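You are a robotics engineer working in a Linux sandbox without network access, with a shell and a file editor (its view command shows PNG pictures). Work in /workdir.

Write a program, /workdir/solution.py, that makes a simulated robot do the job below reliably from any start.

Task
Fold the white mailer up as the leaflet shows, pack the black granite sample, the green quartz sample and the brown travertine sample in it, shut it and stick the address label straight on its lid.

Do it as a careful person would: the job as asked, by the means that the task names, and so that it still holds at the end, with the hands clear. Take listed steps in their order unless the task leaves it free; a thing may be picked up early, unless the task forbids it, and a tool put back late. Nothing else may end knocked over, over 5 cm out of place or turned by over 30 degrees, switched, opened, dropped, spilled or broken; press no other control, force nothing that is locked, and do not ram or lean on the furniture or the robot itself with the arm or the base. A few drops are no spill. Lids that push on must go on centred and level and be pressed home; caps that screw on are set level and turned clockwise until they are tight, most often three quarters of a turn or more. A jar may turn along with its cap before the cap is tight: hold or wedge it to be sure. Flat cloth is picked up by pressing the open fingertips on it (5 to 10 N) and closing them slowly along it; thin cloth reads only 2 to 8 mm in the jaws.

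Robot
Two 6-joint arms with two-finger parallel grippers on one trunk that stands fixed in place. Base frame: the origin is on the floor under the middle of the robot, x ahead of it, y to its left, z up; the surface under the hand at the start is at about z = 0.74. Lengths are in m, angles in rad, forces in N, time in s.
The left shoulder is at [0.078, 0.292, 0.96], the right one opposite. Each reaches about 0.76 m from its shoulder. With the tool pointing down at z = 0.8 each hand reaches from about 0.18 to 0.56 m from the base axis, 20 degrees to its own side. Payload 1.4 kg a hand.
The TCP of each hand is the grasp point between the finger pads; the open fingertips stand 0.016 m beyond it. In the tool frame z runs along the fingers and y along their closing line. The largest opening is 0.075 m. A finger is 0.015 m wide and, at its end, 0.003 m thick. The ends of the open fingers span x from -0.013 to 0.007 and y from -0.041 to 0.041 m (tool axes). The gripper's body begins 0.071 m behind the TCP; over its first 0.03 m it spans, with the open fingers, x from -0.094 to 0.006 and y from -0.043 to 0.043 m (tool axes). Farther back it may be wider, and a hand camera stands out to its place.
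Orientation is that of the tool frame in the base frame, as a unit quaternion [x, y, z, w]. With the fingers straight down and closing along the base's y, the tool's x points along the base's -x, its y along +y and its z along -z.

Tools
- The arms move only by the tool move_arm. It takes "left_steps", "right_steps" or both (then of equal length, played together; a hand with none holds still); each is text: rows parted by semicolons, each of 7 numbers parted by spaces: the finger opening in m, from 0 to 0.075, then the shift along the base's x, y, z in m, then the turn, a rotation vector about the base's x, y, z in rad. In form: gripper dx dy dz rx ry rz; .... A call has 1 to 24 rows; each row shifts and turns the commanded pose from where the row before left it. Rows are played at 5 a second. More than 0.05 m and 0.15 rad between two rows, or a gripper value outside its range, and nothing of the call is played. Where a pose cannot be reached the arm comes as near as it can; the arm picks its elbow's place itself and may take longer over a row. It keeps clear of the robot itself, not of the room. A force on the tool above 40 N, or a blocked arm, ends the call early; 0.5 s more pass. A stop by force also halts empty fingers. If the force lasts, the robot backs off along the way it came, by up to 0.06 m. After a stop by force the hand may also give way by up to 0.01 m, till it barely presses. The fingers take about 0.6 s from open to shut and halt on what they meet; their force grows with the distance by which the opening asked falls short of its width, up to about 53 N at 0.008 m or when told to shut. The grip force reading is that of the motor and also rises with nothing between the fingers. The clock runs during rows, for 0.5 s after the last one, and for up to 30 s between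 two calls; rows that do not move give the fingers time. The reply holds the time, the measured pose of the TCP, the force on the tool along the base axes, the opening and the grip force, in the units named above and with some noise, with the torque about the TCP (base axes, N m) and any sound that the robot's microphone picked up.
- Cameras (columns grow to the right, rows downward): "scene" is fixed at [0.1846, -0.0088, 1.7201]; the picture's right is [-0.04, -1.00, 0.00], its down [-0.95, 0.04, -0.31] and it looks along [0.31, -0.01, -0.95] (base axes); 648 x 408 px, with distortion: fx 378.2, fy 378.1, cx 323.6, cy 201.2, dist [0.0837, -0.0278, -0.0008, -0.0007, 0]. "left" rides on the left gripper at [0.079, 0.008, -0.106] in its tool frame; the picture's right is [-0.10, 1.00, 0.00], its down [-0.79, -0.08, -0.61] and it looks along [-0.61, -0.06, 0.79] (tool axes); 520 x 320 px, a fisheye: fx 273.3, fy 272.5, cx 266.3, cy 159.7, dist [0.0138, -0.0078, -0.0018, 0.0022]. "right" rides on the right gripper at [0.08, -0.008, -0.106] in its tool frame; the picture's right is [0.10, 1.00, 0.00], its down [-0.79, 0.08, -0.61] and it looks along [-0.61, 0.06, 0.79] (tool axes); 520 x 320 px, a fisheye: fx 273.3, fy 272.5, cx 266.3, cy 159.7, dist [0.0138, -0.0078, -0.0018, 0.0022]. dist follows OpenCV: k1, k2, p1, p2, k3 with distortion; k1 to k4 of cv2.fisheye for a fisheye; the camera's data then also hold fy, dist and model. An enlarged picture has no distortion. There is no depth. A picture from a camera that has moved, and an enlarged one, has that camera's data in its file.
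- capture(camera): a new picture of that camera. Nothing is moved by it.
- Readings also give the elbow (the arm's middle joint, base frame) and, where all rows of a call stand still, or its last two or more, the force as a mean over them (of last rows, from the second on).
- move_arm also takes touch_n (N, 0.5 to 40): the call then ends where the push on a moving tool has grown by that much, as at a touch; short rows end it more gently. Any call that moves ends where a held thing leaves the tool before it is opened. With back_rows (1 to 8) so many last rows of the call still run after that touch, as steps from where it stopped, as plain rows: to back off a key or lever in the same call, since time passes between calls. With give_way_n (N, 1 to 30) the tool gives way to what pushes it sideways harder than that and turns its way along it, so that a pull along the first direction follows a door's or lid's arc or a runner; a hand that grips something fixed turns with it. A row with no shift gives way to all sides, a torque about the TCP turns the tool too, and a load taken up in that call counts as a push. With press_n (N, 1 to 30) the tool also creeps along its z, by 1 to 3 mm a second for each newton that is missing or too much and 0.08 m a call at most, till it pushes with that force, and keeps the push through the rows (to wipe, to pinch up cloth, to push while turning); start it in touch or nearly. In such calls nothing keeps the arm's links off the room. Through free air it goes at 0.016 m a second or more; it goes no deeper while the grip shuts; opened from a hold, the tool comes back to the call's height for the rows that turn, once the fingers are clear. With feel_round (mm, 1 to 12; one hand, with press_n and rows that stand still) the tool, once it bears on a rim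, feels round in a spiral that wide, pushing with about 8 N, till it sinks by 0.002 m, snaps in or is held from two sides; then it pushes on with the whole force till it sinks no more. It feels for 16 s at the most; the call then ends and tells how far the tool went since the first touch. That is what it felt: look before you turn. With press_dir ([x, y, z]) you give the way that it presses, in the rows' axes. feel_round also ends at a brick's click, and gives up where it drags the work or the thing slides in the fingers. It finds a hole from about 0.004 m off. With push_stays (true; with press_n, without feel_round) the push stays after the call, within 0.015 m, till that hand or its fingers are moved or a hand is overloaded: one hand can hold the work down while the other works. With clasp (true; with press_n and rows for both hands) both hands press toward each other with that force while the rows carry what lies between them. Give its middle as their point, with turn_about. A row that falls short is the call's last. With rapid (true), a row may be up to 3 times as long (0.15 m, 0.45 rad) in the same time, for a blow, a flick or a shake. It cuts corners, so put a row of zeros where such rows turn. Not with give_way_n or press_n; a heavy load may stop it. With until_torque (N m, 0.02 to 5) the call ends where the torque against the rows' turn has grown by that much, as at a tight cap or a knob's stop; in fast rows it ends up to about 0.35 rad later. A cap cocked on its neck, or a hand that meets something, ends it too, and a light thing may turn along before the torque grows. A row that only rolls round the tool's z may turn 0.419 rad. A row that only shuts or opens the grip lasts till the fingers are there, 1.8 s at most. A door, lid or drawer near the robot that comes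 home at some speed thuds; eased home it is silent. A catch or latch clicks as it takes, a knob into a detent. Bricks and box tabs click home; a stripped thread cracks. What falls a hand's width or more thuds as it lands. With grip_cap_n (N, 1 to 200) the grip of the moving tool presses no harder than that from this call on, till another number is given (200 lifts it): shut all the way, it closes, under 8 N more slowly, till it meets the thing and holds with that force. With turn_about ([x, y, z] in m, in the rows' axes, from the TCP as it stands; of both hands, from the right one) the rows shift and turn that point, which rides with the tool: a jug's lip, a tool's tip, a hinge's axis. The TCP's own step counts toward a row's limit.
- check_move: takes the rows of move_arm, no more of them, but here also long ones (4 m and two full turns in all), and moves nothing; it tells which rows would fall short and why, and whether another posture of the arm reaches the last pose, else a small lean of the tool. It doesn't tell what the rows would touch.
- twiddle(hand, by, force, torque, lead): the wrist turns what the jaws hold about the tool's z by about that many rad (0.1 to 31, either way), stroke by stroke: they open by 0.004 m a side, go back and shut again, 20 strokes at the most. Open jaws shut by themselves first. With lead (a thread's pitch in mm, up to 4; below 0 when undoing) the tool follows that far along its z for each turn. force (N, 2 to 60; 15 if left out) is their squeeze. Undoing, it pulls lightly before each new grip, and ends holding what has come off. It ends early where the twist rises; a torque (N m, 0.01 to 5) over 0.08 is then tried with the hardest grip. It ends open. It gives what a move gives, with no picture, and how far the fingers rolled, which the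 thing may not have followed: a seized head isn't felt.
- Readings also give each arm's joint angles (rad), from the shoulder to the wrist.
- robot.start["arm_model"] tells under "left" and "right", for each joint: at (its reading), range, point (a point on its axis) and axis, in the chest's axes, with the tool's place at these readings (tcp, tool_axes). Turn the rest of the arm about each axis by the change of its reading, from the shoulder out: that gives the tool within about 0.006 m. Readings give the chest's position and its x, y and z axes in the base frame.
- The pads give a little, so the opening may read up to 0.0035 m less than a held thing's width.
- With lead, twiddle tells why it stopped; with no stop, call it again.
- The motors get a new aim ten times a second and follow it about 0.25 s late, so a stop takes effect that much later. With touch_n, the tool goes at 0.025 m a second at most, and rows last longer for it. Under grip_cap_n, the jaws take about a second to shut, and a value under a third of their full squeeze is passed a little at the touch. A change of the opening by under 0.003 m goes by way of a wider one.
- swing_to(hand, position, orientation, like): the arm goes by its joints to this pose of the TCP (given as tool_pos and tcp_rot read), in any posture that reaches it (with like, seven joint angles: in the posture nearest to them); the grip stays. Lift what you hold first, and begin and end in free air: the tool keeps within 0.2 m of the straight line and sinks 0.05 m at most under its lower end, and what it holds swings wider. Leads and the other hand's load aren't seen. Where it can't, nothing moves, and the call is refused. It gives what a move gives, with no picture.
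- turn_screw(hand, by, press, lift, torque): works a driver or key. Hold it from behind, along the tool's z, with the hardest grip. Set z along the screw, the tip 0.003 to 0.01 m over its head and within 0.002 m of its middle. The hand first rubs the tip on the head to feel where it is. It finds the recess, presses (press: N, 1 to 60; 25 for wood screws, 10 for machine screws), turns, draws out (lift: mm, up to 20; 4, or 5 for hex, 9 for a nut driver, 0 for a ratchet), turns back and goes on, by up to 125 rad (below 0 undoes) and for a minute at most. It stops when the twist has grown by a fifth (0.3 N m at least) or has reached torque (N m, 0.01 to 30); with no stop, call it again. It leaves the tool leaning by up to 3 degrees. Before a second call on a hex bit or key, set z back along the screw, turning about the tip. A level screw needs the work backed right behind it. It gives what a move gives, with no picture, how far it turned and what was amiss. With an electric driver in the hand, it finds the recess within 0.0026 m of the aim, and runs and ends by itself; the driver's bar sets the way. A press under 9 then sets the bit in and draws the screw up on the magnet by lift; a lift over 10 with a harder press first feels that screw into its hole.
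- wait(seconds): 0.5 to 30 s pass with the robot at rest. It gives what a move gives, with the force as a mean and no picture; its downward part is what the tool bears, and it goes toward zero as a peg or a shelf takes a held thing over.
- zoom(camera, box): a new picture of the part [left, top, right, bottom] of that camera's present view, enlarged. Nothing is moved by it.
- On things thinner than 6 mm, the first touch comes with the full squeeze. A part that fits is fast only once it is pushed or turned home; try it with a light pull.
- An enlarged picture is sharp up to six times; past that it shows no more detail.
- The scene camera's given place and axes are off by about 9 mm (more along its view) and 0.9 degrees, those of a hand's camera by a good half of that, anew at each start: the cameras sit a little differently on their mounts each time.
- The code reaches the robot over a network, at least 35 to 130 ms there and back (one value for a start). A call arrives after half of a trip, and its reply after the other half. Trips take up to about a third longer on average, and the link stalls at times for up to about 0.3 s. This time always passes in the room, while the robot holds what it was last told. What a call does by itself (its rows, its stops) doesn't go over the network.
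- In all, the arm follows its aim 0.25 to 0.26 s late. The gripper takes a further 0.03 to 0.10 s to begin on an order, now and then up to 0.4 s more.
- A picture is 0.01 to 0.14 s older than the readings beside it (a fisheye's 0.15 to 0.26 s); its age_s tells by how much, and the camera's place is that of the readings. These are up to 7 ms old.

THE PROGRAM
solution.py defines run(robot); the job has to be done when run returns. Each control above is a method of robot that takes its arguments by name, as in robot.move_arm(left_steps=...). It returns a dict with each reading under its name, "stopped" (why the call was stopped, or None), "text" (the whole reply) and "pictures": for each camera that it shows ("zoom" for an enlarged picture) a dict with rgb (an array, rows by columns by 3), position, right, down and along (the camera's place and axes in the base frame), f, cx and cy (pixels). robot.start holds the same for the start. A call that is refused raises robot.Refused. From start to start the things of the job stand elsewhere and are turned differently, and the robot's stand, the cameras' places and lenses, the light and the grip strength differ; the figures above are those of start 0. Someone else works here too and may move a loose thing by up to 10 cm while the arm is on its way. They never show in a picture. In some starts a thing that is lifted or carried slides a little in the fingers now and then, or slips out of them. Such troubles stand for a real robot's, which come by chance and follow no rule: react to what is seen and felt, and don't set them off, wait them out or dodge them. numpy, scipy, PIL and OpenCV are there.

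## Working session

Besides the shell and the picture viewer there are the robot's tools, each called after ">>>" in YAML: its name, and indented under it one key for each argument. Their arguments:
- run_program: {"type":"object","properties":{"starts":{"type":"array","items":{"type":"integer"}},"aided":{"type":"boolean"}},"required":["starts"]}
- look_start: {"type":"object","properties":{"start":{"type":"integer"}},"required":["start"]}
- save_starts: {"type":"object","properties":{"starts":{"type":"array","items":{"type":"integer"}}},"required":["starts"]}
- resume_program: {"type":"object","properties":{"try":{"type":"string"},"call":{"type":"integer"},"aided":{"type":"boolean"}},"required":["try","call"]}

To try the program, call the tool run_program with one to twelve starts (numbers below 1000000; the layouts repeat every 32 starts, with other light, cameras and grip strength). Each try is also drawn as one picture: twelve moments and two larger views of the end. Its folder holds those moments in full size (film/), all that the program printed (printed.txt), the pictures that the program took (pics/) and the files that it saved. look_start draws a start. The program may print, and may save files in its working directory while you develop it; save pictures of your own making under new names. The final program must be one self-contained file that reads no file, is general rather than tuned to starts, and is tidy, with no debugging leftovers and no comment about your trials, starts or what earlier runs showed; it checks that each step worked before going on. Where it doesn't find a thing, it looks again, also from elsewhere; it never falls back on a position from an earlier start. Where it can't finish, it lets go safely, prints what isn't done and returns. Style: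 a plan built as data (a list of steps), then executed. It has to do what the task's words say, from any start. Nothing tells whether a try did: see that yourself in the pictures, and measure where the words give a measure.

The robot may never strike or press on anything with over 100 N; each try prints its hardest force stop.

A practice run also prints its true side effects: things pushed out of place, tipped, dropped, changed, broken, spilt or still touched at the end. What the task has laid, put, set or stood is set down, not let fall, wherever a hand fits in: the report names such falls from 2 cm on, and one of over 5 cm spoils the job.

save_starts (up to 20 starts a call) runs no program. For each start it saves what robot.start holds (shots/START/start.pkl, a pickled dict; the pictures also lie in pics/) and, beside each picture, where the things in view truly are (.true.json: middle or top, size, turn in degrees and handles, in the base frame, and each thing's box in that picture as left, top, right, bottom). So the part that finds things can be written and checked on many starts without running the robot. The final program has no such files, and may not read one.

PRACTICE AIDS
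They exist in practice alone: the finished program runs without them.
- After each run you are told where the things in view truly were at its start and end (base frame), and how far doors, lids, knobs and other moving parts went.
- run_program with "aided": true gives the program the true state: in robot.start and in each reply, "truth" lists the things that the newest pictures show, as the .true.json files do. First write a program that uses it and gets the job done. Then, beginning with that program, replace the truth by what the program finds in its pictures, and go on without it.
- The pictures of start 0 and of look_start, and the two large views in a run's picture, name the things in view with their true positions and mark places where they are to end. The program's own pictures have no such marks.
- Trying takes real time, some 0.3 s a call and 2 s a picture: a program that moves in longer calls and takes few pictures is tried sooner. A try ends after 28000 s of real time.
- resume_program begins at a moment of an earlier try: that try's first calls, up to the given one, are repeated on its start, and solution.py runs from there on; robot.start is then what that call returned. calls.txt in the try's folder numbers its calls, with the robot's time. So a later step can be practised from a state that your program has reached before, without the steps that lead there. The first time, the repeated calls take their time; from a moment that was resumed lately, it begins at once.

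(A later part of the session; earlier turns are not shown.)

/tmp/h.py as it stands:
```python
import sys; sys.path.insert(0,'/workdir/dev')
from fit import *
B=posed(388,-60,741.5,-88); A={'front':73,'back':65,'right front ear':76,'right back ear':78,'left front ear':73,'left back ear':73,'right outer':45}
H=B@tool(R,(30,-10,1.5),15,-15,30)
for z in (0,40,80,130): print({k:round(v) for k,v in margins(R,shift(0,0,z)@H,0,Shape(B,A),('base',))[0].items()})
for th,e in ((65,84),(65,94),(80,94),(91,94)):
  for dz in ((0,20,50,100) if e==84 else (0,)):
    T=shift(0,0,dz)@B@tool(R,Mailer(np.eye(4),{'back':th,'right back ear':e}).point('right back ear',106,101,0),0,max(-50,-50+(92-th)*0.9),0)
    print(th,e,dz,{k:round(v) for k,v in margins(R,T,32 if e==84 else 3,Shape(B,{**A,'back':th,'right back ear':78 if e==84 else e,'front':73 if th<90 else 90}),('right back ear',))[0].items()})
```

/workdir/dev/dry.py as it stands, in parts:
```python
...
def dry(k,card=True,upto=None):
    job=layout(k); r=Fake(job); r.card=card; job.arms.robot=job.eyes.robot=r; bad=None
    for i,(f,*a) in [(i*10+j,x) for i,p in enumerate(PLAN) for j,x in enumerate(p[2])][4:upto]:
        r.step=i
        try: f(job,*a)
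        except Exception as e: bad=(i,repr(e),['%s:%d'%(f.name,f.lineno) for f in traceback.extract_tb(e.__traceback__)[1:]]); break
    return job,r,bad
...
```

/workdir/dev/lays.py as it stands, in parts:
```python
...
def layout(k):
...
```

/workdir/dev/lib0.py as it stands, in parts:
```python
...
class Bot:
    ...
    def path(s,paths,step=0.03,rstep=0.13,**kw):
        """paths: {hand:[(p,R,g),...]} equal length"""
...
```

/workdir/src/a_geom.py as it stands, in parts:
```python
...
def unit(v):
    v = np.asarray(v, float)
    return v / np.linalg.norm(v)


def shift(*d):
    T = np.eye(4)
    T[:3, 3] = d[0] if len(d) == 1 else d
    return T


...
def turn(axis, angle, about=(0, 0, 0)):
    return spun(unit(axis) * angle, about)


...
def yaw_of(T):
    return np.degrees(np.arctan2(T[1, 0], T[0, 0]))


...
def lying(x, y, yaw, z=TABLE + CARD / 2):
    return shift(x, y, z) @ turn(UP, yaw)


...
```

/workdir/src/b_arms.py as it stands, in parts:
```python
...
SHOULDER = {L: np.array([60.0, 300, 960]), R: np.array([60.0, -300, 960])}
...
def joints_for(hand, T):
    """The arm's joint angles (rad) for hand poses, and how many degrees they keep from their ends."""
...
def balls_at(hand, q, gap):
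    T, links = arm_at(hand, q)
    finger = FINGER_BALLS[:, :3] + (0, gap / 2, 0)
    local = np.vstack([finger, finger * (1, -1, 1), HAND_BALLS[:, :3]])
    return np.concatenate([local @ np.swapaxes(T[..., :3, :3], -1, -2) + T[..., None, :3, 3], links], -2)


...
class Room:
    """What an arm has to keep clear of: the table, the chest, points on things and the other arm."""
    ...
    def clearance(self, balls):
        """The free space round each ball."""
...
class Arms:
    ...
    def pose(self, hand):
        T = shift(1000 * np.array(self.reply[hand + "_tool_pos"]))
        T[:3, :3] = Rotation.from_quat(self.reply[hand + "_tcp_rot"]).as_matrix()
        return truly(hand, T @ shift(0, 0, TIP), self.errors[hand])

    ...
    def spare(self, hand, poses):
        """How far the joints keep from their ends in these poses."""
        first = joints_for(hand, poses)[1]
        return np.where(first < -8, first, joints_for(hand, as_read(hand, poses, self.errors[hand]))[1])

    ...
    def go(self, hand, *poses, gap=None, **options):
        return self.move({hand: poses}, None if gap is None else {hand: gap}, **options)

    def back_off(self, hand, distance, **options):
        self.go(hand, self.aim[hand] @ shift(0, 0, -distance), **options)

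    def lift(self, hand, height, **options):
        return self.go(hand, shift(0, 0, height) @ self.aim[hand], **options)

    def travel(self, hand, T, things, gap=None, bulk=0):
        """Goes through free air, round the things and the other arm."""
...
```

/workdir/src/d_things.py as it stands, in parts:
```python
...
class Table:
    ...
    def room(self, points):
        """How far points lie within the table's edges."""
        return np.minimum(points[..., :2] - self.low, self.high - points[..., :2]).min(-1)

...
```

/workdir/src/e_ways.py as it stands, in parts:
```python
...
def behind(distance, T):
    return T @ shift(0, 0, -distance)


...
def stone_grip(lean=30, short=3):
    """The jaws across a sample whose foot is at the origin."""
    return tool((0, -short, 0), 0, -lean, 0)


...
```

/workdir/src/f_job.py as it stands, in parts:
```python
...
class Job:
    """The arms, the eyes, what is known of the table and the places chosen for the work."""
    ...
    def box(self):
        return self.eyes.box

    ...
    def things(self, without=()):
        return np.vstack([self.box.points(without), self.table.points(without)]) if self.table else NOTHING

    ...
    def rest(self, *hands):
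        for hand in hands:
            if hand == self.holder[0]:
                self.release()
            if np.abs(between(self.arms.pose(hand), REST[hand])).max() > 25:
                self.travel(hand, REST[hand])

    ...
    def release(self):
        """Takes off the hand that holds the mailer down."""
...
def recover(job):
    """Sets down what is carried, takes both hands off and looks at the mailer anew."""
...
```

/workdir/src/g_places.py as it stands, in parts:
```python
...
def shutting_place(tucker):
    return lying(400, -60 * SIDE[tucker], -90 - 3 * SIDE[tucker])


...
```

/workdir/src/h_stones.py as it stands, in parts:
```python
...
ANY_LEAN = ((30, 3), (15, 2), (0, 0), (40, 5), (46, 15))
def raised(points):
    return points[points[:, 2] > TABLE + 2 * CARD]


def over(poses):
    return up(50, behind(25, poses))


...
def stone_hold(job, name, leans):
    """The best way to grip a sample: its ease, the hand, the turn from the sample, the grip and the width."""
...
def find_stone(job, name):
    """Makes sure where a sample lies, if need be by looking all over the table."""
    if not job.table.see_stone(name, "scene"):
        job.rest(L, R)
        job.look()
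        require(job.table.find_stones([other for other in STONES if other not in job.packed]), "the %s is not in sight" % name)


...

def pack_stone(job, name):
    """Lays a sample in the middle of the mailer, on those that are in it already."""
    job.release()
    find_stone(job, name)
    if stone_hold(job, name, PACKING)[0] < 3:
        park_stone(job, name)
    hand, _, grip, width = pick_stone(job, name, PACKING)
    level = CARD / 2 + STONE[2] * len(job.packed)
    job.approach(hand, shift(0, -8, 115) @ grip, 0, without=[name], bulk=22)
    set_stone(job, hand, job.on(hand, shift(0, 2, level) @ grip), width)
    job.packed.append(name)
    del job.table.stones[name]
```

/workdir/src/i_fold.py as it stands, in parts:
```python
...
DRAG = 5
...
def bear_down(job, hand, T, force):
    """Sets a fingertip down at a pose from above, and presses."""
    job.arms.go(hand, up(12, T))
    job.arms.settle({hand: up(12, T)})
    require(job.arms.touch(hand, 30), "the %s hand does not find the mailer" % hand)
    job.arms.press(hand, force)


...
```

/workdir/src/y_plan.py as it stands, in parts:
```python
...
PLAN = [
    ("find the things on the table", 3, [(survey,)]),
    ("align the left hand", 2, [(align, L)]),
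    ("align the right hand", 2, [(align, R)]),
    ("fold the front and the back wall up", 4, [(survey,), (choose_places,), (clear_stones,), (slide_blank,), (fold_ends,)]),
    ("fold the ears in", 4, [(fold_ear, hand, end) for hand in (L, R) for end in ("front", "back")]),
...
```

```bash
cd /workdir; cat src/j_lid.py src/y_plan.py; cat dev/h.py; cat dev/dry.py; cat lg.sh; cat solution.py
```

```text
# ---------------------------------------------------------------- the lid and the label

def move_box(job, goal):
    """Slides the folded box to a pose by one of its sides."""
    arms = job.arms
    for _ in range(3):
        if apart(job.box.pose, goal) < 14:
            return
        ends = np.array([job.box.pose, goal])
        hand = max(SIDE, key=lambda one: arms.spare(one, ends @ sided(one, SIDE_GRIP)).min() - 20 * SIDE[one] * np.sign(goal[1, 3]))
        job.rest(OTHER[hand])
        job.approach(hand, behind(65, SIDE_GRIP), 26)
        arms.go(hand, job.on(hand, SIDE_GRIP), step=15)
        arms.settle({hand: job.on(hand, SIDE_GRIP)})
        arms.grip(hand, 5, 12, "the side")
        arms.follow({hand: [goal @ sided(hand, SIDE_GRIP)]}, slack=10, step=12)
        arms.jaws(hand, 26)
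        arms.back_off(hand, 65)
        job.eyes.expect_pose(goal, 6, 3)
        job.look(hand)


def place_box(job):
    """Brings the box to where both hands can work its lid."""
    job.release()
    job.look()
    job.tucker = max(SIDE, key=lambda hand: shutting(hand).best(job, shutting_place(hand)[None], apart(job.box.pose, shutting_place(hand)) / 50)[1])
    move_box(job, shutting_place(job.tucker))


def crease_flap(job):
    """Bends the tuck flap once, so that it folds at its crease later."""
    arms, hand = job.arms, job.tucker
    if job.box.angles["flap"] > 20:
        return
    job.rest(OTHER[hand])
    job.approach(hand, behind(60, flap_grip(job.seen_by(hand), 0)), 30)
    box = job.seen_by(hand)
    arms.go(hand, job.on(hand, flap_grip(box, 0)))
    arms.grip(hand, 1, 5, "the flap")
    arms.go(hand, *up(-2, job.on(hand, [flap_grip(box, angle) for angle in (10, 20, 30, 40, 50, 58, 66)])), step=12)
    arms.wait(4)
    arms.go(hand, *job.on(hand, [flap_grip(box, angle) for angle in (55, 45, 35)]), step=12)
    arms.jaws(hand, 30)
    arms.back_off(hand, 60)
    job.eyes.expect({"flap": 32})
    job.look(hand)
    require(job.box.angles["flap"] > 15, "the flap has not taken its crease")


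def start_wings(job):
    """Folds both wings in and tips the lid till they are within the sides."""
    arms, slants = job.arms, dict(zip((job.tucker, OTHER[job.tucker]), WING_SLANTS))

    def grip(hand, wing, lid):
        return wing_grip(job.seen_by(hand), wing, lid, slants[hand])

    def now(hand):
        return grip(hand, job.box.angles[hand + " wing"], job.box.angles["lid"])

    for hand in slants:
        job.approach(hand, behind(65, now(hand)), 30)
    arms.move({hand: [job.on(hand, now(hand))] for hand in SIDE}, step=12)
    arms.move({hand: [arms.aim[hand]] * 3 for hand in SIDE}, dict.fromkeys(SIDE, 0), grip_cap_n=200)
    require(all(1 < arms.opening(hand) < 5 for hand in SIDE), "a hand has missed its wing")
    lid = job.box.angles["lid"]
    arms.move({hand: up(-4, job.on(hand, [grip(hand, wing, lid) for wing in np.linspace(job.box.angles[hand + " wing"], 94, 7)[1:]]))
               for hand in SIDE}, step=12)
    arms.move({hand: up(-4, job.on(hand, [grip(hand, 94, angle) for angle in np.linspace(lid, 40, 6)[1:]])) for hand in SIDE}, step=12)
    arms.wait(3)
    job.eyes.expect({"lid": 38, "left wing": 90, "right wing": 90}, 5)


def tuck_lid(job):
    """One finger closes the lid while the other folds the flap and guides it in behind the front wall."""
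    arms, hand, other = job.arms, job.tucker, OTHER[job.tucker]

    def on_lid(angle, off=6):
        return job.on(other, lid_push(job.seen_by(other), angle, off))

    arms.jaws(other, 20)
    arms.back_off(other, 45)
    job.approach(other, lid_push(job.seen_by(other), 38, 24), 0, tilt=2, slide=10)
    arms.follow({other: [on_lid(job.box.angles["lid"], 7)]}, slack=6)
    arms.jaws(hand, 20)
    arms.back_off(hand, 42)
    job.approach(hand, up(22, flap_push(job.seen_by(hand), job.box.angles["lid"], job.box.angles["flap"], 22, 5)), 0, tilt=1)
    for row in FLAP_FOLD:
        arms.follow({hand: [job.on(hand, flap_push(job.seen_by(hand), *row))], other: [on_lid(row[0])]}, slack=6, step=6)
    arms.follow({hand: [job.on(hand, SHOEHORN)], other: [on_lid(41)]}, slack=6, step=6)
    arms.follow({other: [on_lid(angle) for angle in (45, 49, 53, 57, 61, 65)]}, slack=6, step=6)
    arms.back_off(hand, 38)
    arms.unload(other)
    arms.go(other, *[on_lid(angle) for angle in (70, 78, 85)], step=6)
    arms.touch(other, 25, 9)
    arms.press(other, 14)
    arms.wait(8)
    arms.lift(other, 60, step=6)
    job.eyes.expect({"lid": 92, "flap": 88, "left wing": 90, "right wing": 90}, 5)
    job.look(L, R, slide=10)
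    require(job.box.angles["back"] + job.box.angles["lid"] > 172, "the lid has not stayed shut")


def stick_label(job):
    """Peels the label off its feeder, lays it straight on the lid and dabs it down."""
    arms, hand, other = job.arms, R, L

    def on_lid():
        return job.box.pose @ shift(LABEL_ASIDE, 0, 74)

    def ease(way):
        poses = np.array([behind(45, job.table.label @ label_pinch(0, 15, *way)), job.table.label @ label_pinch(0, 15, *way),
                          job.table.label @ label_pinch(80, 15, *way), on_lid() @ label_pinch(55, 22, *way), on_lid() @ label_pinch(10, 22, *way)])
        room = Room(job.things(without=["label"]), floor=TABLE - 5)
        return min(arms.spare(hand, poses).min(), room.clearance(balls_at(hand, joints_for(hand, poses)[0], 20))[:, FINGERS:].min(), 10) - abs(way[1]) / 10

    job.rest(L, R)
    job.look()
    require(job.table.see_label(), "the label is not in sight")
    way = max(((flip, slant) for flip in (1, -1) for slant in (0, -15, 15, -30, 30, -45, 45)), key=ease)
    label = job.table.label
    job.travel(hand, behind(45, label @ label_pinch(0, 15, *way)), 30)
    arms.settle({hand: behind(45, label @ label_pinch(0, 15, *way))})
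    arms.follow({hand: [label @ label_pinch(0, 15, *way)]}, slack=8)
    arms.jaws(hand, 10)
    arms.jaws(hand, 0, grip_cap_n=200)
    arms.go(hand, *[label @ label_pinch(height, 15, *way, along) for along, height in ((-27, 7), (-26, 15), (-24, 25), (-20, 45), (-20, 80))], step=6)
    job.travel(hand, on_lid() @ label_pinch(70, 22, *way, -31), without=["label"], bulk=25)
    require(not job.table.label_waits(), "the label has stayed on its feeder")
    job.look()
    arms.settle({hand: on_lid() @ label_pinch(55, 22, *way, -31)})
    arms.follow({hand: [on_lid() @ label_pinch(height, 22, *way, -30) for height in (38, 28, 18, 9)]}, slack=6)
    dabs = [on_lid() @ sided(other, tool((0, v, 0), 25, 0, 90)) for v in (24, 8, -8, -22)]
    job.travel(other, up(30, dabs[0]), 30)
    bear_down(job, other, dabs[0], 8)
    arms.jaws(hand, 10)
    arms.go(hand, shift(-35 * unit(arms.aim[hand][:3, 2] * (1, 1, 0))) @ arms.aim[hand], step=3)
    arms.back_off(hand, 50)
    for T in dabs[1:]:
        arms.lift(other, 12)
        bear_down(job, other, T, 8)
    arms.lift(other, 60)
    job.rest(L, R)


# ---------------------------------------------------------------- the plan

# Each step: what it does, how often it is tried, and its actions with their arguments.
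PLAN = [
    ("find the things on the table", 3, [(survey,)]),
    ("align the left hand", 2, [(align, L)]),
    ("align the right hand", 2, [(align, R)]),
    ("fold the front and the back wall up", 4, [(survey,), (choose_places,), (clear_stones,), (slide_blank,), (fold_ends,)]),
    ("fold the ears in", 4, [(fold_ear, hand, end) for hand in (L, R) for end in ("front", "back")]),
    ("fold the right side over its ears", 4, [(raise_side, R), (lock_side, R)]),
    ("fold the left side over its ears", 4, [(spread_ears, L), (raise_side, L), (lock_side, L)]),
    *[("pack the " + name, 4, [(pack_stone, name)]) for name in STONES],
    ("shut the lid", 3, [(place_box,), (crease_flap,), (start_wings,), (tuck_lid,)]),
    ("stick the label on", 3, [(stick_label,)]),
]
import sys; sys.path.insert(0,'/workdir/dev')
from n import *
import n as N, os, traceback
class Counted:
    def __init__(s,r): s.r=r; s.n=0; s.start=r.start; s.Refused=r.Refused; s.T=Truth(); s.M=None; s.t=r.start.get('time_s',0)
    def __getattr__(s,name):
        f=getattr(s.r,name)
        def call(**k):
            s.n+=1; out=f(**k); s.t=out.get('time_s',s.t)
            if out.get('truth'):
                try: s.M=s.T(out)
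                except Exception: pass
            return out
        return call
G={}
def log(*x): print('[%d %.0fs]'%(G['r'].n,G['r'].t),*x)
def angs(M,seen=None): return ' '.join('%s=%.0f%s'%(sh(k),v,'' if seen is None or k in seen else '?') for k,v in M.angles.items() if abs(v)>1.5)
def truth(tag=''):
    r=G['r']
    if r.M is not None: log('  T',tag,f1(r.M.pose[:3,3]),f1(euler(r.M.pose)),angs(r.M,r.T.seen))
def hand(h,tag=''):
    a=G['job'].arms; P=a.pose(h); log('  ',tag,h[0].upper(),f1(P[:3,3]),'d',f1(between(a.aim[h],P)),'F',f1(a.force(h)),'g%.1f'%a.opening(h))
_look=Eyes.look
def look(s,*hands,**k):
    t0=time.process_time(); ok=_look(s,*hands,**k); r=G['r']; B=s.box
    if r.M is not None:
        bad=' '.join('%s:%+.0f%s'%(sh(c),B.angles[c]-r.M.angles[c],'' if c in r.T.seen else '?') for c in CREASES if abs(B.angles[c]-r.M.angles[c])>3.5)
        log('look',''.join(h[0] for h in hands),'%.2f'%s.support,'' if ok else 'FAILED',f1([*r.M.pose[:2,3],yaw_of(r.M.pose)]),angs(r.M),'| err',f1(between(r.M.pose,B.pose)[[0,1,5]]),bad,'%.1fs'%(time.process_time()-t0))
    else: log('look',''.join(h[0] for h in hands),'%.2f'%s.support,'' if ok else 'FAILED',f1([*B.pose[:2,3],yaw_of(B.pose)]),angs(B))
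    return ok
Eyes.look=look
_see=Table.see_stone
def see(s,name,cam):
    ok=_see(s,name,cam); t=G['r'].T.things.get(name); P=s.stones[name]
    log('stone',name[:5],cam,ok,f1(P[:2,3]),'' if t is None else 'err'+f1([*(P[:2,3]-1000*np.array(t['centre'][:2])),wrap(yaw_of(P)-t['yaw'],180)])); return ok
Table.see_stone=see
_cp=N.choose_places
def choose_places(job):
    opts=_cp(job); t=job.table; log('table',f1(t.low),f1(t.high),'leaflet',int(t.leaflet[:,0].min()),'carrier',job.carrier,'stones',f1(over_stones(*job.needed,np.array([p[:2,3] for p in t.stones.values()]))))
    for sc,h,slide,_,works in opts:
        if h==job.carrier: log('     ',len(slide) and f1([*slide[0][:2,3],yaw_of(slide[0])]),*['%s%s%.0f'%(n,f1([*p[:2,3],yaw_of(p)]),s) for n,(w,p,s) in works.items()])
PLAN[3][2][1]=(choose_places,)
def trace():
    _move=Arms.move
    def move(s,paths,*x,**k):
        try: return _move(s,paths,*x,**k)
        finally:
            if G.get('trace'):
                for h in paths: hand(h)
                truth()
    Arms.move=move
trace()
def save(job,r,i):
    job.arms.wait(0.5); keep=(job.arms.robot,job.eyes.robot,job.eyes.pictures); job.put_down=None; job.arms.robot=job.eyes.robot=None; job.eyes.pictures=[]
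    rep=job.arms.reply; key=[rep['time_s'],*rep['left_tool_pos'],*rep['right_tool_pos']]
    pickle.dump(dict(job=job,n=r.n,i=i,T=r.T,M=r.M),open('ck_%03d.pkl'%i,'wb')); open('keys.txt','a').write(json.dumps([i,r.n,key])+'\n')
    job.arms.robot,job.eyes.robot,job.eyes.pictures=keep
def load(r):
    s=r.start; key=np.array([s['time_s'],*s['left_tool_pos'],*s['right_tool_pos']]); best=(1e9,)
    for f in glob.glob('/workdir/runs/*/keys.txt'):
        for l in open(f):
            i,n,k=json.loads(l); d=np.abs((np.array(k)-key)*[.01,1,1,1,1,1,1]).sum()
            if d<best[0]: best=(d,os.path.dirname(f)+'/ck_%03d.pkl'%i)
    print('resume',best); c=pickle.load(open(best[1],'rb')); job=c['job']; job.arms.robot=job.eyes.robot=r; job.arms.reply=s; r.n=c['n']; r.T=c['T']; r.M=c['M']
    return job,c['i']
def runner(plan,upto=None,tries=9,traced=range(3,99)):
    def run(robot):
        sys.stdout=open('log.txt','w',buffering=1); r=Counted(robot); G['r']=r; first=0
        if r.t>0.2: job,first=load(r)
        else:
            job=Job(r)
            if 'truth' in r.start: r.M=r.T(r.start)
        G['job']=job; k=0
        for i,(what,n,actions) in list(enumerate(plan))[:upto]:
            G['trace']=i in traced; n=min(n,tries)
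            for t in range(n):
                try:
                    for j,(action,*args) in enumerate(actions):
                        if t==0 and i*10+j<first: continue
                        if i>2 and t==0 and i*10+j>first and action.__name__ not in ('choose_places','clear_stones','slide_blank'): save(job,r,i*10+j); log('ck',i*10+j)
                        log('==',i*10+j,action.__name__,*args); action(job,*args)
                    break
                except Exception as e:
                    log('TROUBLE',str(e)[:110],*[ '%s:%d'%(f.name,f.lineno) for f in traceback.extract_tb(e.__traceback__)[1:]]); hand(L); hand(R); truth()
                    for l in job.arms.reply['text'].split('\n'):
                        if 'reach' in l: print(l[:300])
                    r.capture(camera='scene')
                    if not isinstance(e,(Trouble,r.Refused)) or t==n-1: return
                    recover(job)
    return run
from lays import *
import n as N, traceback, inspect
PROF=np.array([[0,-6,2.5],[10,-17,5],[20,-27,7],[35,-42,13],[50,-62,21],[58,-88,25],[70,-94,28]],float)
def _fp():
    out=[]
    for d in np.arange(0,70.1,3.5):
        xb=np.interp(d,PROF[:,0],PROF[:,1]); t=np.interp(d,PROF[:,0],PROF[:,2])
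        for x in np.linspace(xb,6,max(2,int((6-xb)/6)+1)): out+=[[x,0,-d],[x,t,-d]]
    return np.array(out)
def _bx(x,y,z,step=8):
    P=np.stack(np.meshgrid(*[np.linspace(*r,max(2,int((r[1]-r[0])/step)+1)) for r in (x,y,z)]),-1).reshape(-1,3)
    return P[np.any([np.isclose(P[:,i],r[0])|np.isclose(P[:,i],r[1]) for i,r in enumerate((x,y,z))],0)]
FP=_fp(); BODY=np.vstack([_bx((-94,6),(-43,43),(-117,-87)),_bx((-14,80),(-13,13),(-140,-130)),_bx((72,100),(-21,21),(-144,-118))])
def hpts(g): f=FP+[0,g/2,0]; return np.vstack([f,f*[1,-1,1],BODY])
def card_clear(box,P,skip=()):
    best=(99,'',0)
    for n,p in PANELS.items():
        if n in skip: continue
        Q=apply(inverse(box.panel(n)),P); c=np.array(p[3],float); s=np.roll(c,-1,0)-c; nr=np.c_[s[:,1],-s[:,0]]/np.linalg.norm(s,axis=1)[:,None]
        d=np.hypot(np.maximum((Q[:,:2]@nr.T-(c*nr).sum(1)).max(1),0),np.maximum(np.abs(Q[:,2])-1.5,0)); i=d.argmin()
        if d[i]<best[0]: best=(d[i],sh(n),i)
    return best
def path_clear(box,poses,g,skip=(),n=8):
    H=hpts(g); best=(99,'',[0])
    for A,B in zip(poses,poses[1:] if len(poses)>1 else poses):
        for t in np.linspace(0,1,n):
            d,w,i=card_clear(box,apply(blend(A,B,t),H),skip)
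            if d<best[0]: best=(d,w,H[i])
    return best
class Fake:
    Refused=RuntimeError
    def __init__(s,job): s.job=job; s.T={h:REST[h]@shift(0,0,-TIP) for h in SIDE}; s.g={h:75. for h in SIDE}; s.t=0; s.rec=[]; s.n=0
    def rep(s,stop=None):
        d={'stopped':stop,'text':'click','time_s':s.t}
        for h in SIDE: d.update({h+'_tool_pos':s.T[h][:3,3]/1000,h+'_tcp_rot':Rotation.from_matrix(s.T[h][:3,:3]).as_quat(),h+'_opening':max(s.g[h],2.2)/1000,h+'_wrist_force':[0,0,0]})
        return d
    def wait(s,seconds): s.t+=seconds; return s.rep()
    def move_arm(s,**k):
        rows={h:np.array([[float(x) for x in r.split()] for r in k[h+'_steps'].split(';')]) for h in SIDE if h+'_steps' in k}; job=s.job; s.n+=1
        fr=[f for f in inspect.stack(0) if '/src/' in f.filename and not f.filename.endswith(('b_arms.py','f_job.py'))]
        via='travel' if any(f.function=='travel' for f in inspect.stack(0)) else ''
        where='%s:%d'%(fr[0].function,fr[0].lineno) if fr else 'x'; n=len(next(iter(rows.values()))); s.t+=n*.2+.6
        if 'touch_n' in k:
            for h in rows: rows[h]=rows[h][:1].copy(); rows[h][0,1:4]=unit(rows[h][0,1:4])*(.007 if 'side' in where else .022 if 'pick' in where else .012)
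            n=1
        res={h:dict(spare=99,card=(99,''),thing=99,arm=99,chest=99) for h in rows}; tree=cKDTree(job.table.points())
        for i in range(n):
            for h in rows:
                r=rows[h][i]; assert np.linalg.norm(r[1:4])<=.05 and np.linalg.norm(r[4:])<=.15 and 0<=r[0]<=.075,(where,r)
                s.g[h]=r[0]*1000; s.T[h]=nudge(np.r_[r[1:4]*1000,np.degrees(r[4:])],s.T[h][:3,3])@s.T[h]
            B={h:balls_at(h,joints_for(h,s.T[h]@shift(0,0,TIP))[0],s.g[h]) for h in SIDE}
            for h in rows:
                T=s.T[h]@shift(0,0,TIP); R_=res[h]; P=apply(T,hpts(s.g[h]))
                R_['spare']=min(R_['spare'],joints_for(h,T)[1]); R_['card']=min(R_['card'],card_clear(job.box,P)[:2]) if s.card and not job.arms.carrying else R_['card']
                R_['thing']=min(R_['thing'],tree.query(P[::3])[0].min(),(tree.query(B[h][-14:])[0]-RADII[-14:]).min()); R_['chest']=min(R_['chest'],np.maximum(P[:,0]-CHEST_X,P[:,2]-CHEST_Z).min())
                R_['arm']=min(R_['arm'],(np.linalg.norm(B[L][:,None]-B[R],axis=-1)-RADII-RADII[:,None]).min())
        for h in rows: s.rec.append((s.step,where+via[:1],h,res[h]))
        return s.rep('touch' if 'touch_n' in k else None)
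def _look(s,*h,**k): s.box=s.box.at(lying(*s.box.pose[:2,3],yaw_of(s.box.pose))); s.changed={}; s.support=1; return True
Eyes.look=_look; Table.see_stone=lambda *a:True; Table.see_label=lambda *a:True; Table.label_waits=lambda *a:False; Table.find_stones=lambda *a:True
Arms.grip=lambda s,h,*a: s.jaws(h,0)
for _n in PATCH if 'PATCH' in globals() else ['get_under']:
    exec(compile('\n'*(inspect.getsourcelines(getattr(N,_n))[1]-1)+inspect.getsource(getattr(N,_n)).replace('] > 4:','] > -4:'),'/workdir/src/i_fold.py','exec'),N.__dict__)
def dry(k,card=True,upto=None):
    job=layout(k); r=Fake(job); r.card=card; job.arms.robot=job.eyes.robot=r; bad=None
    for i,(f,*a) in [(i*10+j,x) for i,p in enumerate(PLAN) for j,x in enumerate(p[2])][4:upto]:
        r.step=i
        try: f(job,*a)
        except Exception as e: bad=(i,repr(e),['%s:%d'%(f.name,f.lineno) for f in traceback.extract_tb(e.__traceback__)[1:]]); break
    return job,r,bad
if __name__=='__main__':
    card=sys.argv[1]=='c'
    for k in map(int,sys.argv[2:]):
        t0=time.time(); job,r,bad=dry(k,card); print('==',k,job.carrier[0],job.tucker[0],'calls',r.n,'t %.0f'%r.t,'cpu %.0f'%(time.time()-t0),bad or '')
        agg={}
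        for st,w,h,x in r.rec:
            fl=[('%s%.0f'%(n,x[n])) for n,lim in (('spare',3),('thing',6),('arm',12),('chest',0)) if x[n]<lim and not (n=='thing' and ('stone' in w or 'label' in w))]+(['%s%.0f'%x['card'][::-1]] if x['card'][0]<5 else [])
            if fl: agg.setdefault(st,{})[w.replace('_','')+h[0].upper()]=','.join(fl)
        for st in agg: print('  ',st,*['%s=%s'%x for x in agg[st].items()])
#!/bin/bash
# lg.sh [run number] [start] [tail lines]; V=1 also shows traced moves
N=${1:-$(ls /workdir/runs | tail -1 | cut -c1-3)}
for R in /workdir/runs/${N}_start${2:-*}; do echo "#### ${R##*/}"; if [ -n "$V" ]; then cat $R/log.txt; else grep -v '^\[[0-9 s]*\]   ' $R/log.txt | grep -v '\] ck '; fi | tail -n ${3:-400} | cut -c1-${W:-200}; done; date
import sys; sys.path.insert(0,'/workdir/dev')
from h import *
run=runner(PLAN,tries=2)
```

```bash
cd /workdir; cat dev/n.py dev/lays.py; cat dev/s083.py | head -60; nproc
```

```text
import sys,glob,pickle,json,time
for _f in sorted(glob.glob('/workdir/src/[a-y]_*.py')): exec(compile(open(_f).read(),_f,'exec'))
np.set_printoptions(precision=1,suppress=True,linewidth=200)
_s=open('/workdir/dev/aid.py').read(); _s=_s[_s.index('NAMES='):].replace('def posed','def _posed')
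exec(_s)
BOXED_={'front':85,'back':88,'right front ear':90,'right back ear':90,'left front ear':90,'left back ear':90,'right outer':90,'right top':88,'right inner':92,'left outer':90,'left top':93,'left inner':86}
def down(x,y,z): return frame((x,y,z),-UP,EY)
import sys; sys.path.insert(0,'/workdir/dev')
from n import *
class Shots:
    def __init__(s,k): s.start=pickle.load(open(f'/workdir/shots/{k}/start.pkl','rb'))
    def capture(s,camera): return s.start
    def zoom(s,camera,box): return {'pictures':{'zoom':s.start['pictures']['scene']}}
def layout(k):
    r=Shots(k); job=Job(r); e=job.eyes; T={t['name']:t for t in json.load(open(f'/workdir/shots/{k}/pics/000_scene.true.json'))['things']}
    for h in SIDE:
        f=f'/workdir/shots/{k}/pics/000_{h}.true.json'; T={**{t['name']:t for t in json.load(open(f))['things']},**T}
    P=lambda n,z=TABLE: lying(*(1000*np.array(T[n]['centre'][:2])),T[n]['yaw'],z)
    try: d=pickle.load(open(f'/tmp/lay{k}.pkl','rb'))
    except Exception:
        e.search(np.arange(0,360,5)); e.learn([e.take(around=e.box.points())]); G=P('white mailer',741.5)@inverse(e.box.pose); t=Table(e)
        d=dict(low=t.low+G[:2,3]*0+(P('white mailer')-e.box.pose)[:2,3],high=t.high+(P('white mailer')-e.box.pose)[:2,3],leaflet=apply(G,t.leaflet),wood=t.wood); pickle.dump(d,open(f'/tmp/lay{k}.pkl','wb'))
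    t=Table.__new__(Table); t.__dict__.update(d); t.eyes=e; t.stones={n:P(n) for n in STONES}; t.label=P('address label',800); t.feeder=t.label@shift(0,36,-60)
    e.box=Mailer(P('white mailer',741.5)); job.table=t
    for h in SIDE:
        X=REST[h]@shift(0,0,-TIP); job.arms.reply[h+'_tool_pos']=X[:3,3]/1000; job.arms.reply[h+'_tcp_rot']=Rotation.from_matrix(X[:3,:3]).as_quat()
    job.arms.unload(L,R)
    return job
import sys; sys.path.insert(0,'/workdir/dev')
from s081 import *
def place(D,flip=-1,u=12):
    a=D.a; M=D.M(); B=M.pose@shift(u,0,73)
    T=PIN(B,-31,55,22,flip); a.go(R,T); a.settle({R:T}); lab(D,'over')
    for h in (40,30,20,12):
        a.follow({R:[PIN(B,-30,h,22,flip)]},slack=6); lab(D,str(h)); D.hand(R)
    things=M.points(); D.r.capture(camera='right')
    def P(v,h,g=0): return B@sided(L,tool((0,v,h),25,0,90))
    a.travel(L,P(24,30),things,30); a.settle({L:P(24,15)}); a.touch(L,35); D.hand(L,'touch'); print(f1((inverse(B)@a.pose(L))[:3,3])); a.press(L,8); lab(D,'held'); D.r.capture(camera='right')
    a.jaws(R,10); lab(D,'open'); a.go(R,shift(B[:3,1]*-10)@a.aim[R],step=3); lab(D,'-10'); D.hand(R); a.go(R,shift(B[:3,1]*-25)@a.aim[R],step=3); lab(D,'-35'); D.hand(R); D.r.capture(camera='right'); a.back_off(R,50)
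    for v in (8,-8,-22):
        a.lift(L,12); a.settle({L:P(v,12)}); a.touch(L,30); a.press(L,8); lab(D,'dab %d'%v)
    a.lift(L,60); lab(D,'done'); D.box(); D.r.capture(camera='right')
2
```

```bash
cd /workdir; python3 - <<'E'
import re
def sub(f,a,b):
    s=open(f).read(); assert s.count(a)==1,(f,a,s.count(a)); open(f,'w').write(s.replace(a,b))
sub('src/g_places.py','return lying(400, -60 * SIDE[tucker], -90 - 3 * SIDE[tucker])','return lying(425, -72 * SIDE[tucker], -90)')
sub('src/j_lid.py','''    arms.back_off(hand, 50)
    for T''','''    arms.go(hand, up(45, behind(12, arms.aim[hand])))
    for T''')
sub('src/h_stones.py','''def pack_stone(job, name):
    """Lays a sample in the middle of the mailer, on those that are in it already."""
    job.release()
    find_stone(job, name)
''','''def draw_near(job, name):
    """Drags a sample that is too far off to be gripped toward the robot, under a fingertip."""
    arms, top = job.arms, job.table.stones[name][:3, 3] + UP * STONE[2]
    hand = min(SIDE, key=lambda one: np.linalg.norm(top - SHOULDER[one]))
    T = lying(*top[:2], np.degrees(np.arctan2(*(top - SHOULDER[hand])[1::-1])) - 90, top[2]) @ stone_grip(48, 12)
    job.rest(OTHER[hand])
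    job.travel(hand, up(35, T), 0)
    bear_down(job, hand, T, DRAG)
    arms.go(hand, shift(-60 * unit(T[:3, 2] * (1, 1, 0))) @ arms.aim[hand], step=8, press_n=DRAG, press_dir=[0, 0, -1])
    arms.lift(hand, 60)
    job.rest(hand)
    find_stone(job, name)


def pack_stone(job, name):
    """Lays a sample in the middle of the mailer, on those that are in it already."""
    job.release()
    find_stone(job, name)
    if stone_hold(job, name, ANY_LEAN)[0] < 0:
        draw_near(job, name)
''')
open('src/y_plan.py','a').write('''

def attempt(job, what, tries, actions):
    """Runs a step, and after any trouble lets go, looks again and starts it over."""
    for _ in range(tries):
        try:
            for action, *arguments in actions:
                action(job, *arguments)
            return True
        except (Trouble, job.arms.robot.Refused) as trouble:
            print("Trouble with the step '%s': %s" % (what, trouble))
            recover(job)
    return False


def run(robot):
    job = Job(robot)
    for number, step in enumerate(PLAN):
        if not attempt(job, *step):
            print("Not done: " + "; ".join(what for what, _, _ in PLAN[number:]))
            return
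    print("The mailer is folded, packed, shut and labelled.")
''')
E
cd dev; (python3 dry.py n 0 1 2 3 4 5 6 7 > /tmp/d1.txt 2>&1 &  python3 dry.py n 8 9 10 11 12 13 14 15 > /tmp/d2.txt 2>&1; wait); cat /tmp/d1.txt /tmp/d2.txt | cut -c1-260
```

```text
== 0 r l calls 333 t 678 cpu 16 
   32 parkstone:96tL=spare2 setstone:81L=spare2
   41 foldear:190tL=spare-1 foldear:190L=spare-1 foldear:193L=spare2
   61 getunder:88L=thing4 getunder:90L=thing1
   103 tucklid:91L=arm6 tucklid:91R=arm6 tucklid:92L=arm12 tucklid:92R=arm12
   110 beardown:12L=arm12 beardown:13L=arm12 beardown:14L=arm11 beardown:15L=arm11
== 1 l r calls 224 t 486 cpu 12 (90, "Trouble('the brown travertine sample cannot be gripped')", ['pack_stone:130', 'park_stone:86', 'pick_stone:49', 'require:11'])
   50 raiseside:242R=arm11
   90 drawnear:115tL=spare-2 beardown:12L=spare-2 beardown:13L=spare-2 beardown:14L=spare-2,thing3 beardown:15L=spare-2,thing3 drawnear:117L=spare2,thing3
== 2 r l calls 372 t 734 cpu 24 
   34 setdown:166R=thing6
   41 foldear:194L=thing1 foldear:195L=thing1
   90 parkstone:96tL=spare2 setstone:81L=spare2
   103 tucklid:91L=arm6 tucklid:91R=arm6 tucklid:92L=arm12 tucklid:92R=arm12
   110 beardown:12L=arm12 beardown:13L=arm12 beardown:14L=arm11 beardown:15L=arm11
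== 3 r r calls 322 t 669 cpu 20 
   50 raiseside:242R=arm11
   103 tucklid:91L=arm6 tucklid:91R=arm6 tucklid:92L=arm12 tucklid:92R=arm12
   110 sticklabel:136tL=spare3 beardown:12L=arm12 beardown:13L=arm12 beardown:14L=arm6 beardown:15L=arm6
== 4 l l calls 359 t 720 cpu 26 
   34 setdown:166L=spare2
   103 tucklid:91L=arm6 tucklid:91R=arm6 tucklid:92L=arm12 tucklid:92R=arm12
   110 beardown:12L=arm6 beardown:13L=arm6 beardown:14L=arm6 beardown:15L=arm6
== 5 l l calls 375 t 737 cpu 22 
   32 parkstone:96tL=spare-1 setstone:76L=spare2 setstone:81L=spare-1 pickstone:52tL=spare3
   103 tucklid:91L=arm6 tucklid:91R=arm6 tucklid:92L=arm12 tucklid:92R=arm12
   110 beardown:12L=arm12 beardown:13L=arm12 beardown:14L=arm11 beardown:15L=arm11
== 6 l r calls 0 t 0 cpu 6 (32, "Trouble('the black granite sample cannot be gripped')", ['clear_stones:106', 'park_stone:86', 'pick_stone:49', 'require:11'])
== 7 r l calls 359 t 718 cpu 23 
   32 parkstone:96tL=spare-2 setstone:76L=spare1 setstone:81L=spare-2 pickstone:52tL=spare0
   61 getunder:88L=thing4 getunder:90L=thing2
   103 tucklid:91L=arm6 tucklid:91R=arm6 tucklid:92L=arm12 tucklid:92R=arm12
   110 beardown:12L=arm12 beardown:13L=arm12 beardown:14L=arm11 beardown:15L=arm11
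== 8 l l calls 361 t 723 cpu 23 
   41 foldear:194L=thing1 foldear:195L=thing5
   103 tucklid:91L=arm6 tucklid:91R=arm6 tucklid:92L=arm12 tucklid:92R=arm12
   110 beardown:14L=arm0 beardown:15L=arm0 beardown:12L=arm5 beardown:13L=arm5 sticklabel:144L=arm8
== 9 r l calls 328 t 674 cpu 19 
   103 tucklid:91L=arm6 tucklid:91R=arm6 tucklid:92L=arm12 tucklid:92R=arm12
   110 beardown:12L=arm12 beardown:13L=arm12 beardown:14L=arm11 beardown:15L=arm11
== 10 r l calls 360 t 713 cpu 24 
   32 pickstone:63L=chest-2 pickstone:65L=chest-2 pickstone:66L=chest-2
   103 tucklid:91L=arm6 tucklid:91R=arm6 tucklid:92L=arm12 tucklid:92R=arm12
   110 beardown:12L=arm12 beardown:13L=arm12 beardown:14L=arm11 beardown:15L=arm11
== 11 l l calls 350 t 712 cpu 19 
   70 packstone:133tL=spare0
   103 tucklid:91L=arm6 tucklid:91R=arm6 tucklid:92L=arm12 tucklid:92R=arm12
   110 beardown:12L=arm6 beardown:13L=arm6 beardown:14L=arm6 beardown:15L=arm6
== 12 l r calls 322 t 672 cpu 21 
   50 raiseside:242R=arm11
   103 tucklid:91L=arm6 tucklid:91R=arm6 tucklid:92L=arm12 tucklid:92R=arm12
   110 sticklabel:136tL=spare3 beardown:12L=arm6 beardown:13L=arm6 beardown:14L=arm6 beardown:15L=arm6 sticklabel:144L=arm9
== 13 r l calls 350 t 713 cpu 26 
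   32 setstone:81L=spare-3 pickstone:52tL=spare1
   34 setdown:162R=thing4 setdown:166R=thing5
   103 tucklid:91L=arm6 tucklid:91R=arm6 tucklid:92L=arm12 tucklid:92R=arm12
   110 beardown:12L=arm7 beardown:13L=arm7 beardown:14L=arm4 beardown:15L=arm4
== 14 r r calls 220 t 477 cpu 13 (80, "Trouble('the green quartz sample cannot be gripped')", ['pack_stone:130', 'park_stone:86', 'pick_stone:49', 'require:11'])
   32 parkstone:96tL=spare-1 setstone:81L=spare-1 setstone:76L=spare2
   34 holdbase:74tL=spare3
   80 beardown:14L=thing2 beardown:15L=thing2 drawnear:117L=thing0
== 15 r l calls 438 t 839 cpu 26 
   41 foldear:194L=thing3 foldear:195L=thing2
   80 beardown:14L=thing2 beardown:15L=thing2 drawnear:117L=thing1
   90 beardown:14L=thing1 beardown:15L=thing1 drawnear:117L=thing2
   103 tucklid:91L=arm6 tucklid:91R=arm6 tucklid:92L=arm12 tucklid:92R=arm12
   110 beardown:12L=arm12 beardown:13L=arm12 beardown:14L=arm6 beardown:15L=arm6
```

```bash
cd /workdir/dev; cat > /tmp/t.py <<'E'
import sys; sys.path.insert(0,'/workdir/dev')
from lays import *
for k in range(16):
    job=layout(k); out=[]
    flat=job.box
    for name in STONES:
        P=job.table.stones[name]
        job.eyes.box=flat; e,h,y,g,w=stone_hold(job,name,ANY_LEAN)
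        if e<4:
            rows=[]
            for hand in SIDE:
              for yaw in (0,90,180,270):
                for lean,short in ANY_LEAN:
                    T=P@turn(UP,yaw)@stone_grip(lean,short); ps=np.array([T,over(T)]); room=Room(raised(job.things(without=[name])),floor=0)
                    sp=job.arms.spare(hand,ps); cl=room.clearance(balls_at(hand,joints_for(hand,ps)[0],min(75,STONE[yaw//90%2]+25)))
                    rows.append((min(sp.min(),cl.min()+4),hand[0],yaw,lean,f1(sp),f1(cl.min(-1)),int(cl.min(0).argmin())))
            print(k,name[:5],f1([*P[:2,3],yaw_of(P)]),'%.0f'%e, [f1(job.table.stones[o][:2,3]) for o in STONES if o!=name])
            for r in sorted(rows,key=lambda r:-r[0])[:3]: print('     ','%.0f'%r[0],*r[1:])
E
python3 /tmp/t.py
```

```text
1 brown (731 86 -79) -15 ['(380 201)', '(598 92)']
      -15 l 0 46 (-15 -9) (5 64) 28
      -29 l 0 40 (-29 -25) (20 58) 28
      -43 r 0 46 (-43 -36) (2 45) 3
6 black (232 290 50) -12 ['(506 253)', '(363 306)']
      -12 l 270 0 (23 30) (-16 21) 28
      -18 l 90 15 (-11 -13) (-22 3) 19
      -18 r 0 46 (-16 -18) (17 28) 9
10 black (242 345 36) 2 ['(370 265)', '(547 289)']
      2 l 180 0 (25 31) (-2 30) 28
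      -5 l 0 15 (3 1) (-9 10) 9
      -15 l 0 30 (-12 -15) (5 20) 9
```

```bash
cd /workdir/dev; cat > /tmp/t.py <<'E'
import sys; sys.path.insert(0,'/workdir/dev')
from dry import *
for k in map(int,sys.argv[1:]):
    job=layout(k); print({n[:5]:f1([*P[:2,3],yaw_of(P)]) for n,P in job.table.stones.items()})
    job,r,bad=dry(k,False,upto=19); print(k,r.step,f1([*job.box.pose[:2,3],yaw_of(job.box.pose)]),{n[:5]:f1([*P[:2,3],yaw_of(P)]) for n,P in job.table.stones.items()}, job.table.low, job.table.high)
    for name in job.table.stones:
        P=job.table.stones[name]
        e,h,y,g,w=stone_hold(job,name,ANY_LEAN)
        if e<4:
            rows=[]
            for hand in SIDE:
              for yaw in (0,90,180,270):
                for lean,short in ANY_LEAN:
                    T=P@turn(UP,yaw)@stone_grip(lean,short); ps=np.array([T,over(T)]); room=Room(raised(job.things(without=[name])),floor=0)
                    sp=job.arms.spare(hand,ps); cl=room.clearance(balls_at(hand,joints_for(hand,ps)[0],min(75,STONE[yaw//90%2]+25)))
                    rows.append((min(sp.min(),cl.min()+4),hand[0],yaw,lean,f1(sp),f1(cl.min(-1)),int(cl.min(0).argmin())))
            print(k,name[:5],'%.0f'%e)
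            for r in sorted(rows,key=lambda r:-r[0])[:3]: print('     ','%.0f'%r[0],*r[1:])
E
python3 /tmp/t.py 14 > /tmp/a & python3 /tmp/t.py 15 > /tmp/b; wait; cat /tmp/a /tmp/b
```

```text
{'black': '(375 166 99)', 'green': '(505 262 -99)', 'brown': '(616 197 -110)'}
14 80 (405 75 -90) {'green': '(635 104 -109)', 'brown': '(616 197 -110)'} [ 318.6 -402. ] [1023.6  318. ]
14 green -2
      -2 l 0 30 (7 8) (-6 5) 39
      -14 l 0 40 (28 33) (-18 -9) 40
      -15 l 0 46 (45 52) (-15 -19) 28
{'black': '(397 210 -18)', 'green': '(499 185 11)', 'brown': '(614 117 175)'}
15 80 (390 90 -90) {'brown': '(611 116 162)'} [ 269.4 -400. ] [980.4 317. ]
15 brown -1
      -1 l 90 30 (20 21) (-2 -5) 28
      -12 r 180 46 (-12 -8) (29 69) 39
      -18 l 90 15 (-14 -16) (-22 0) 38
```

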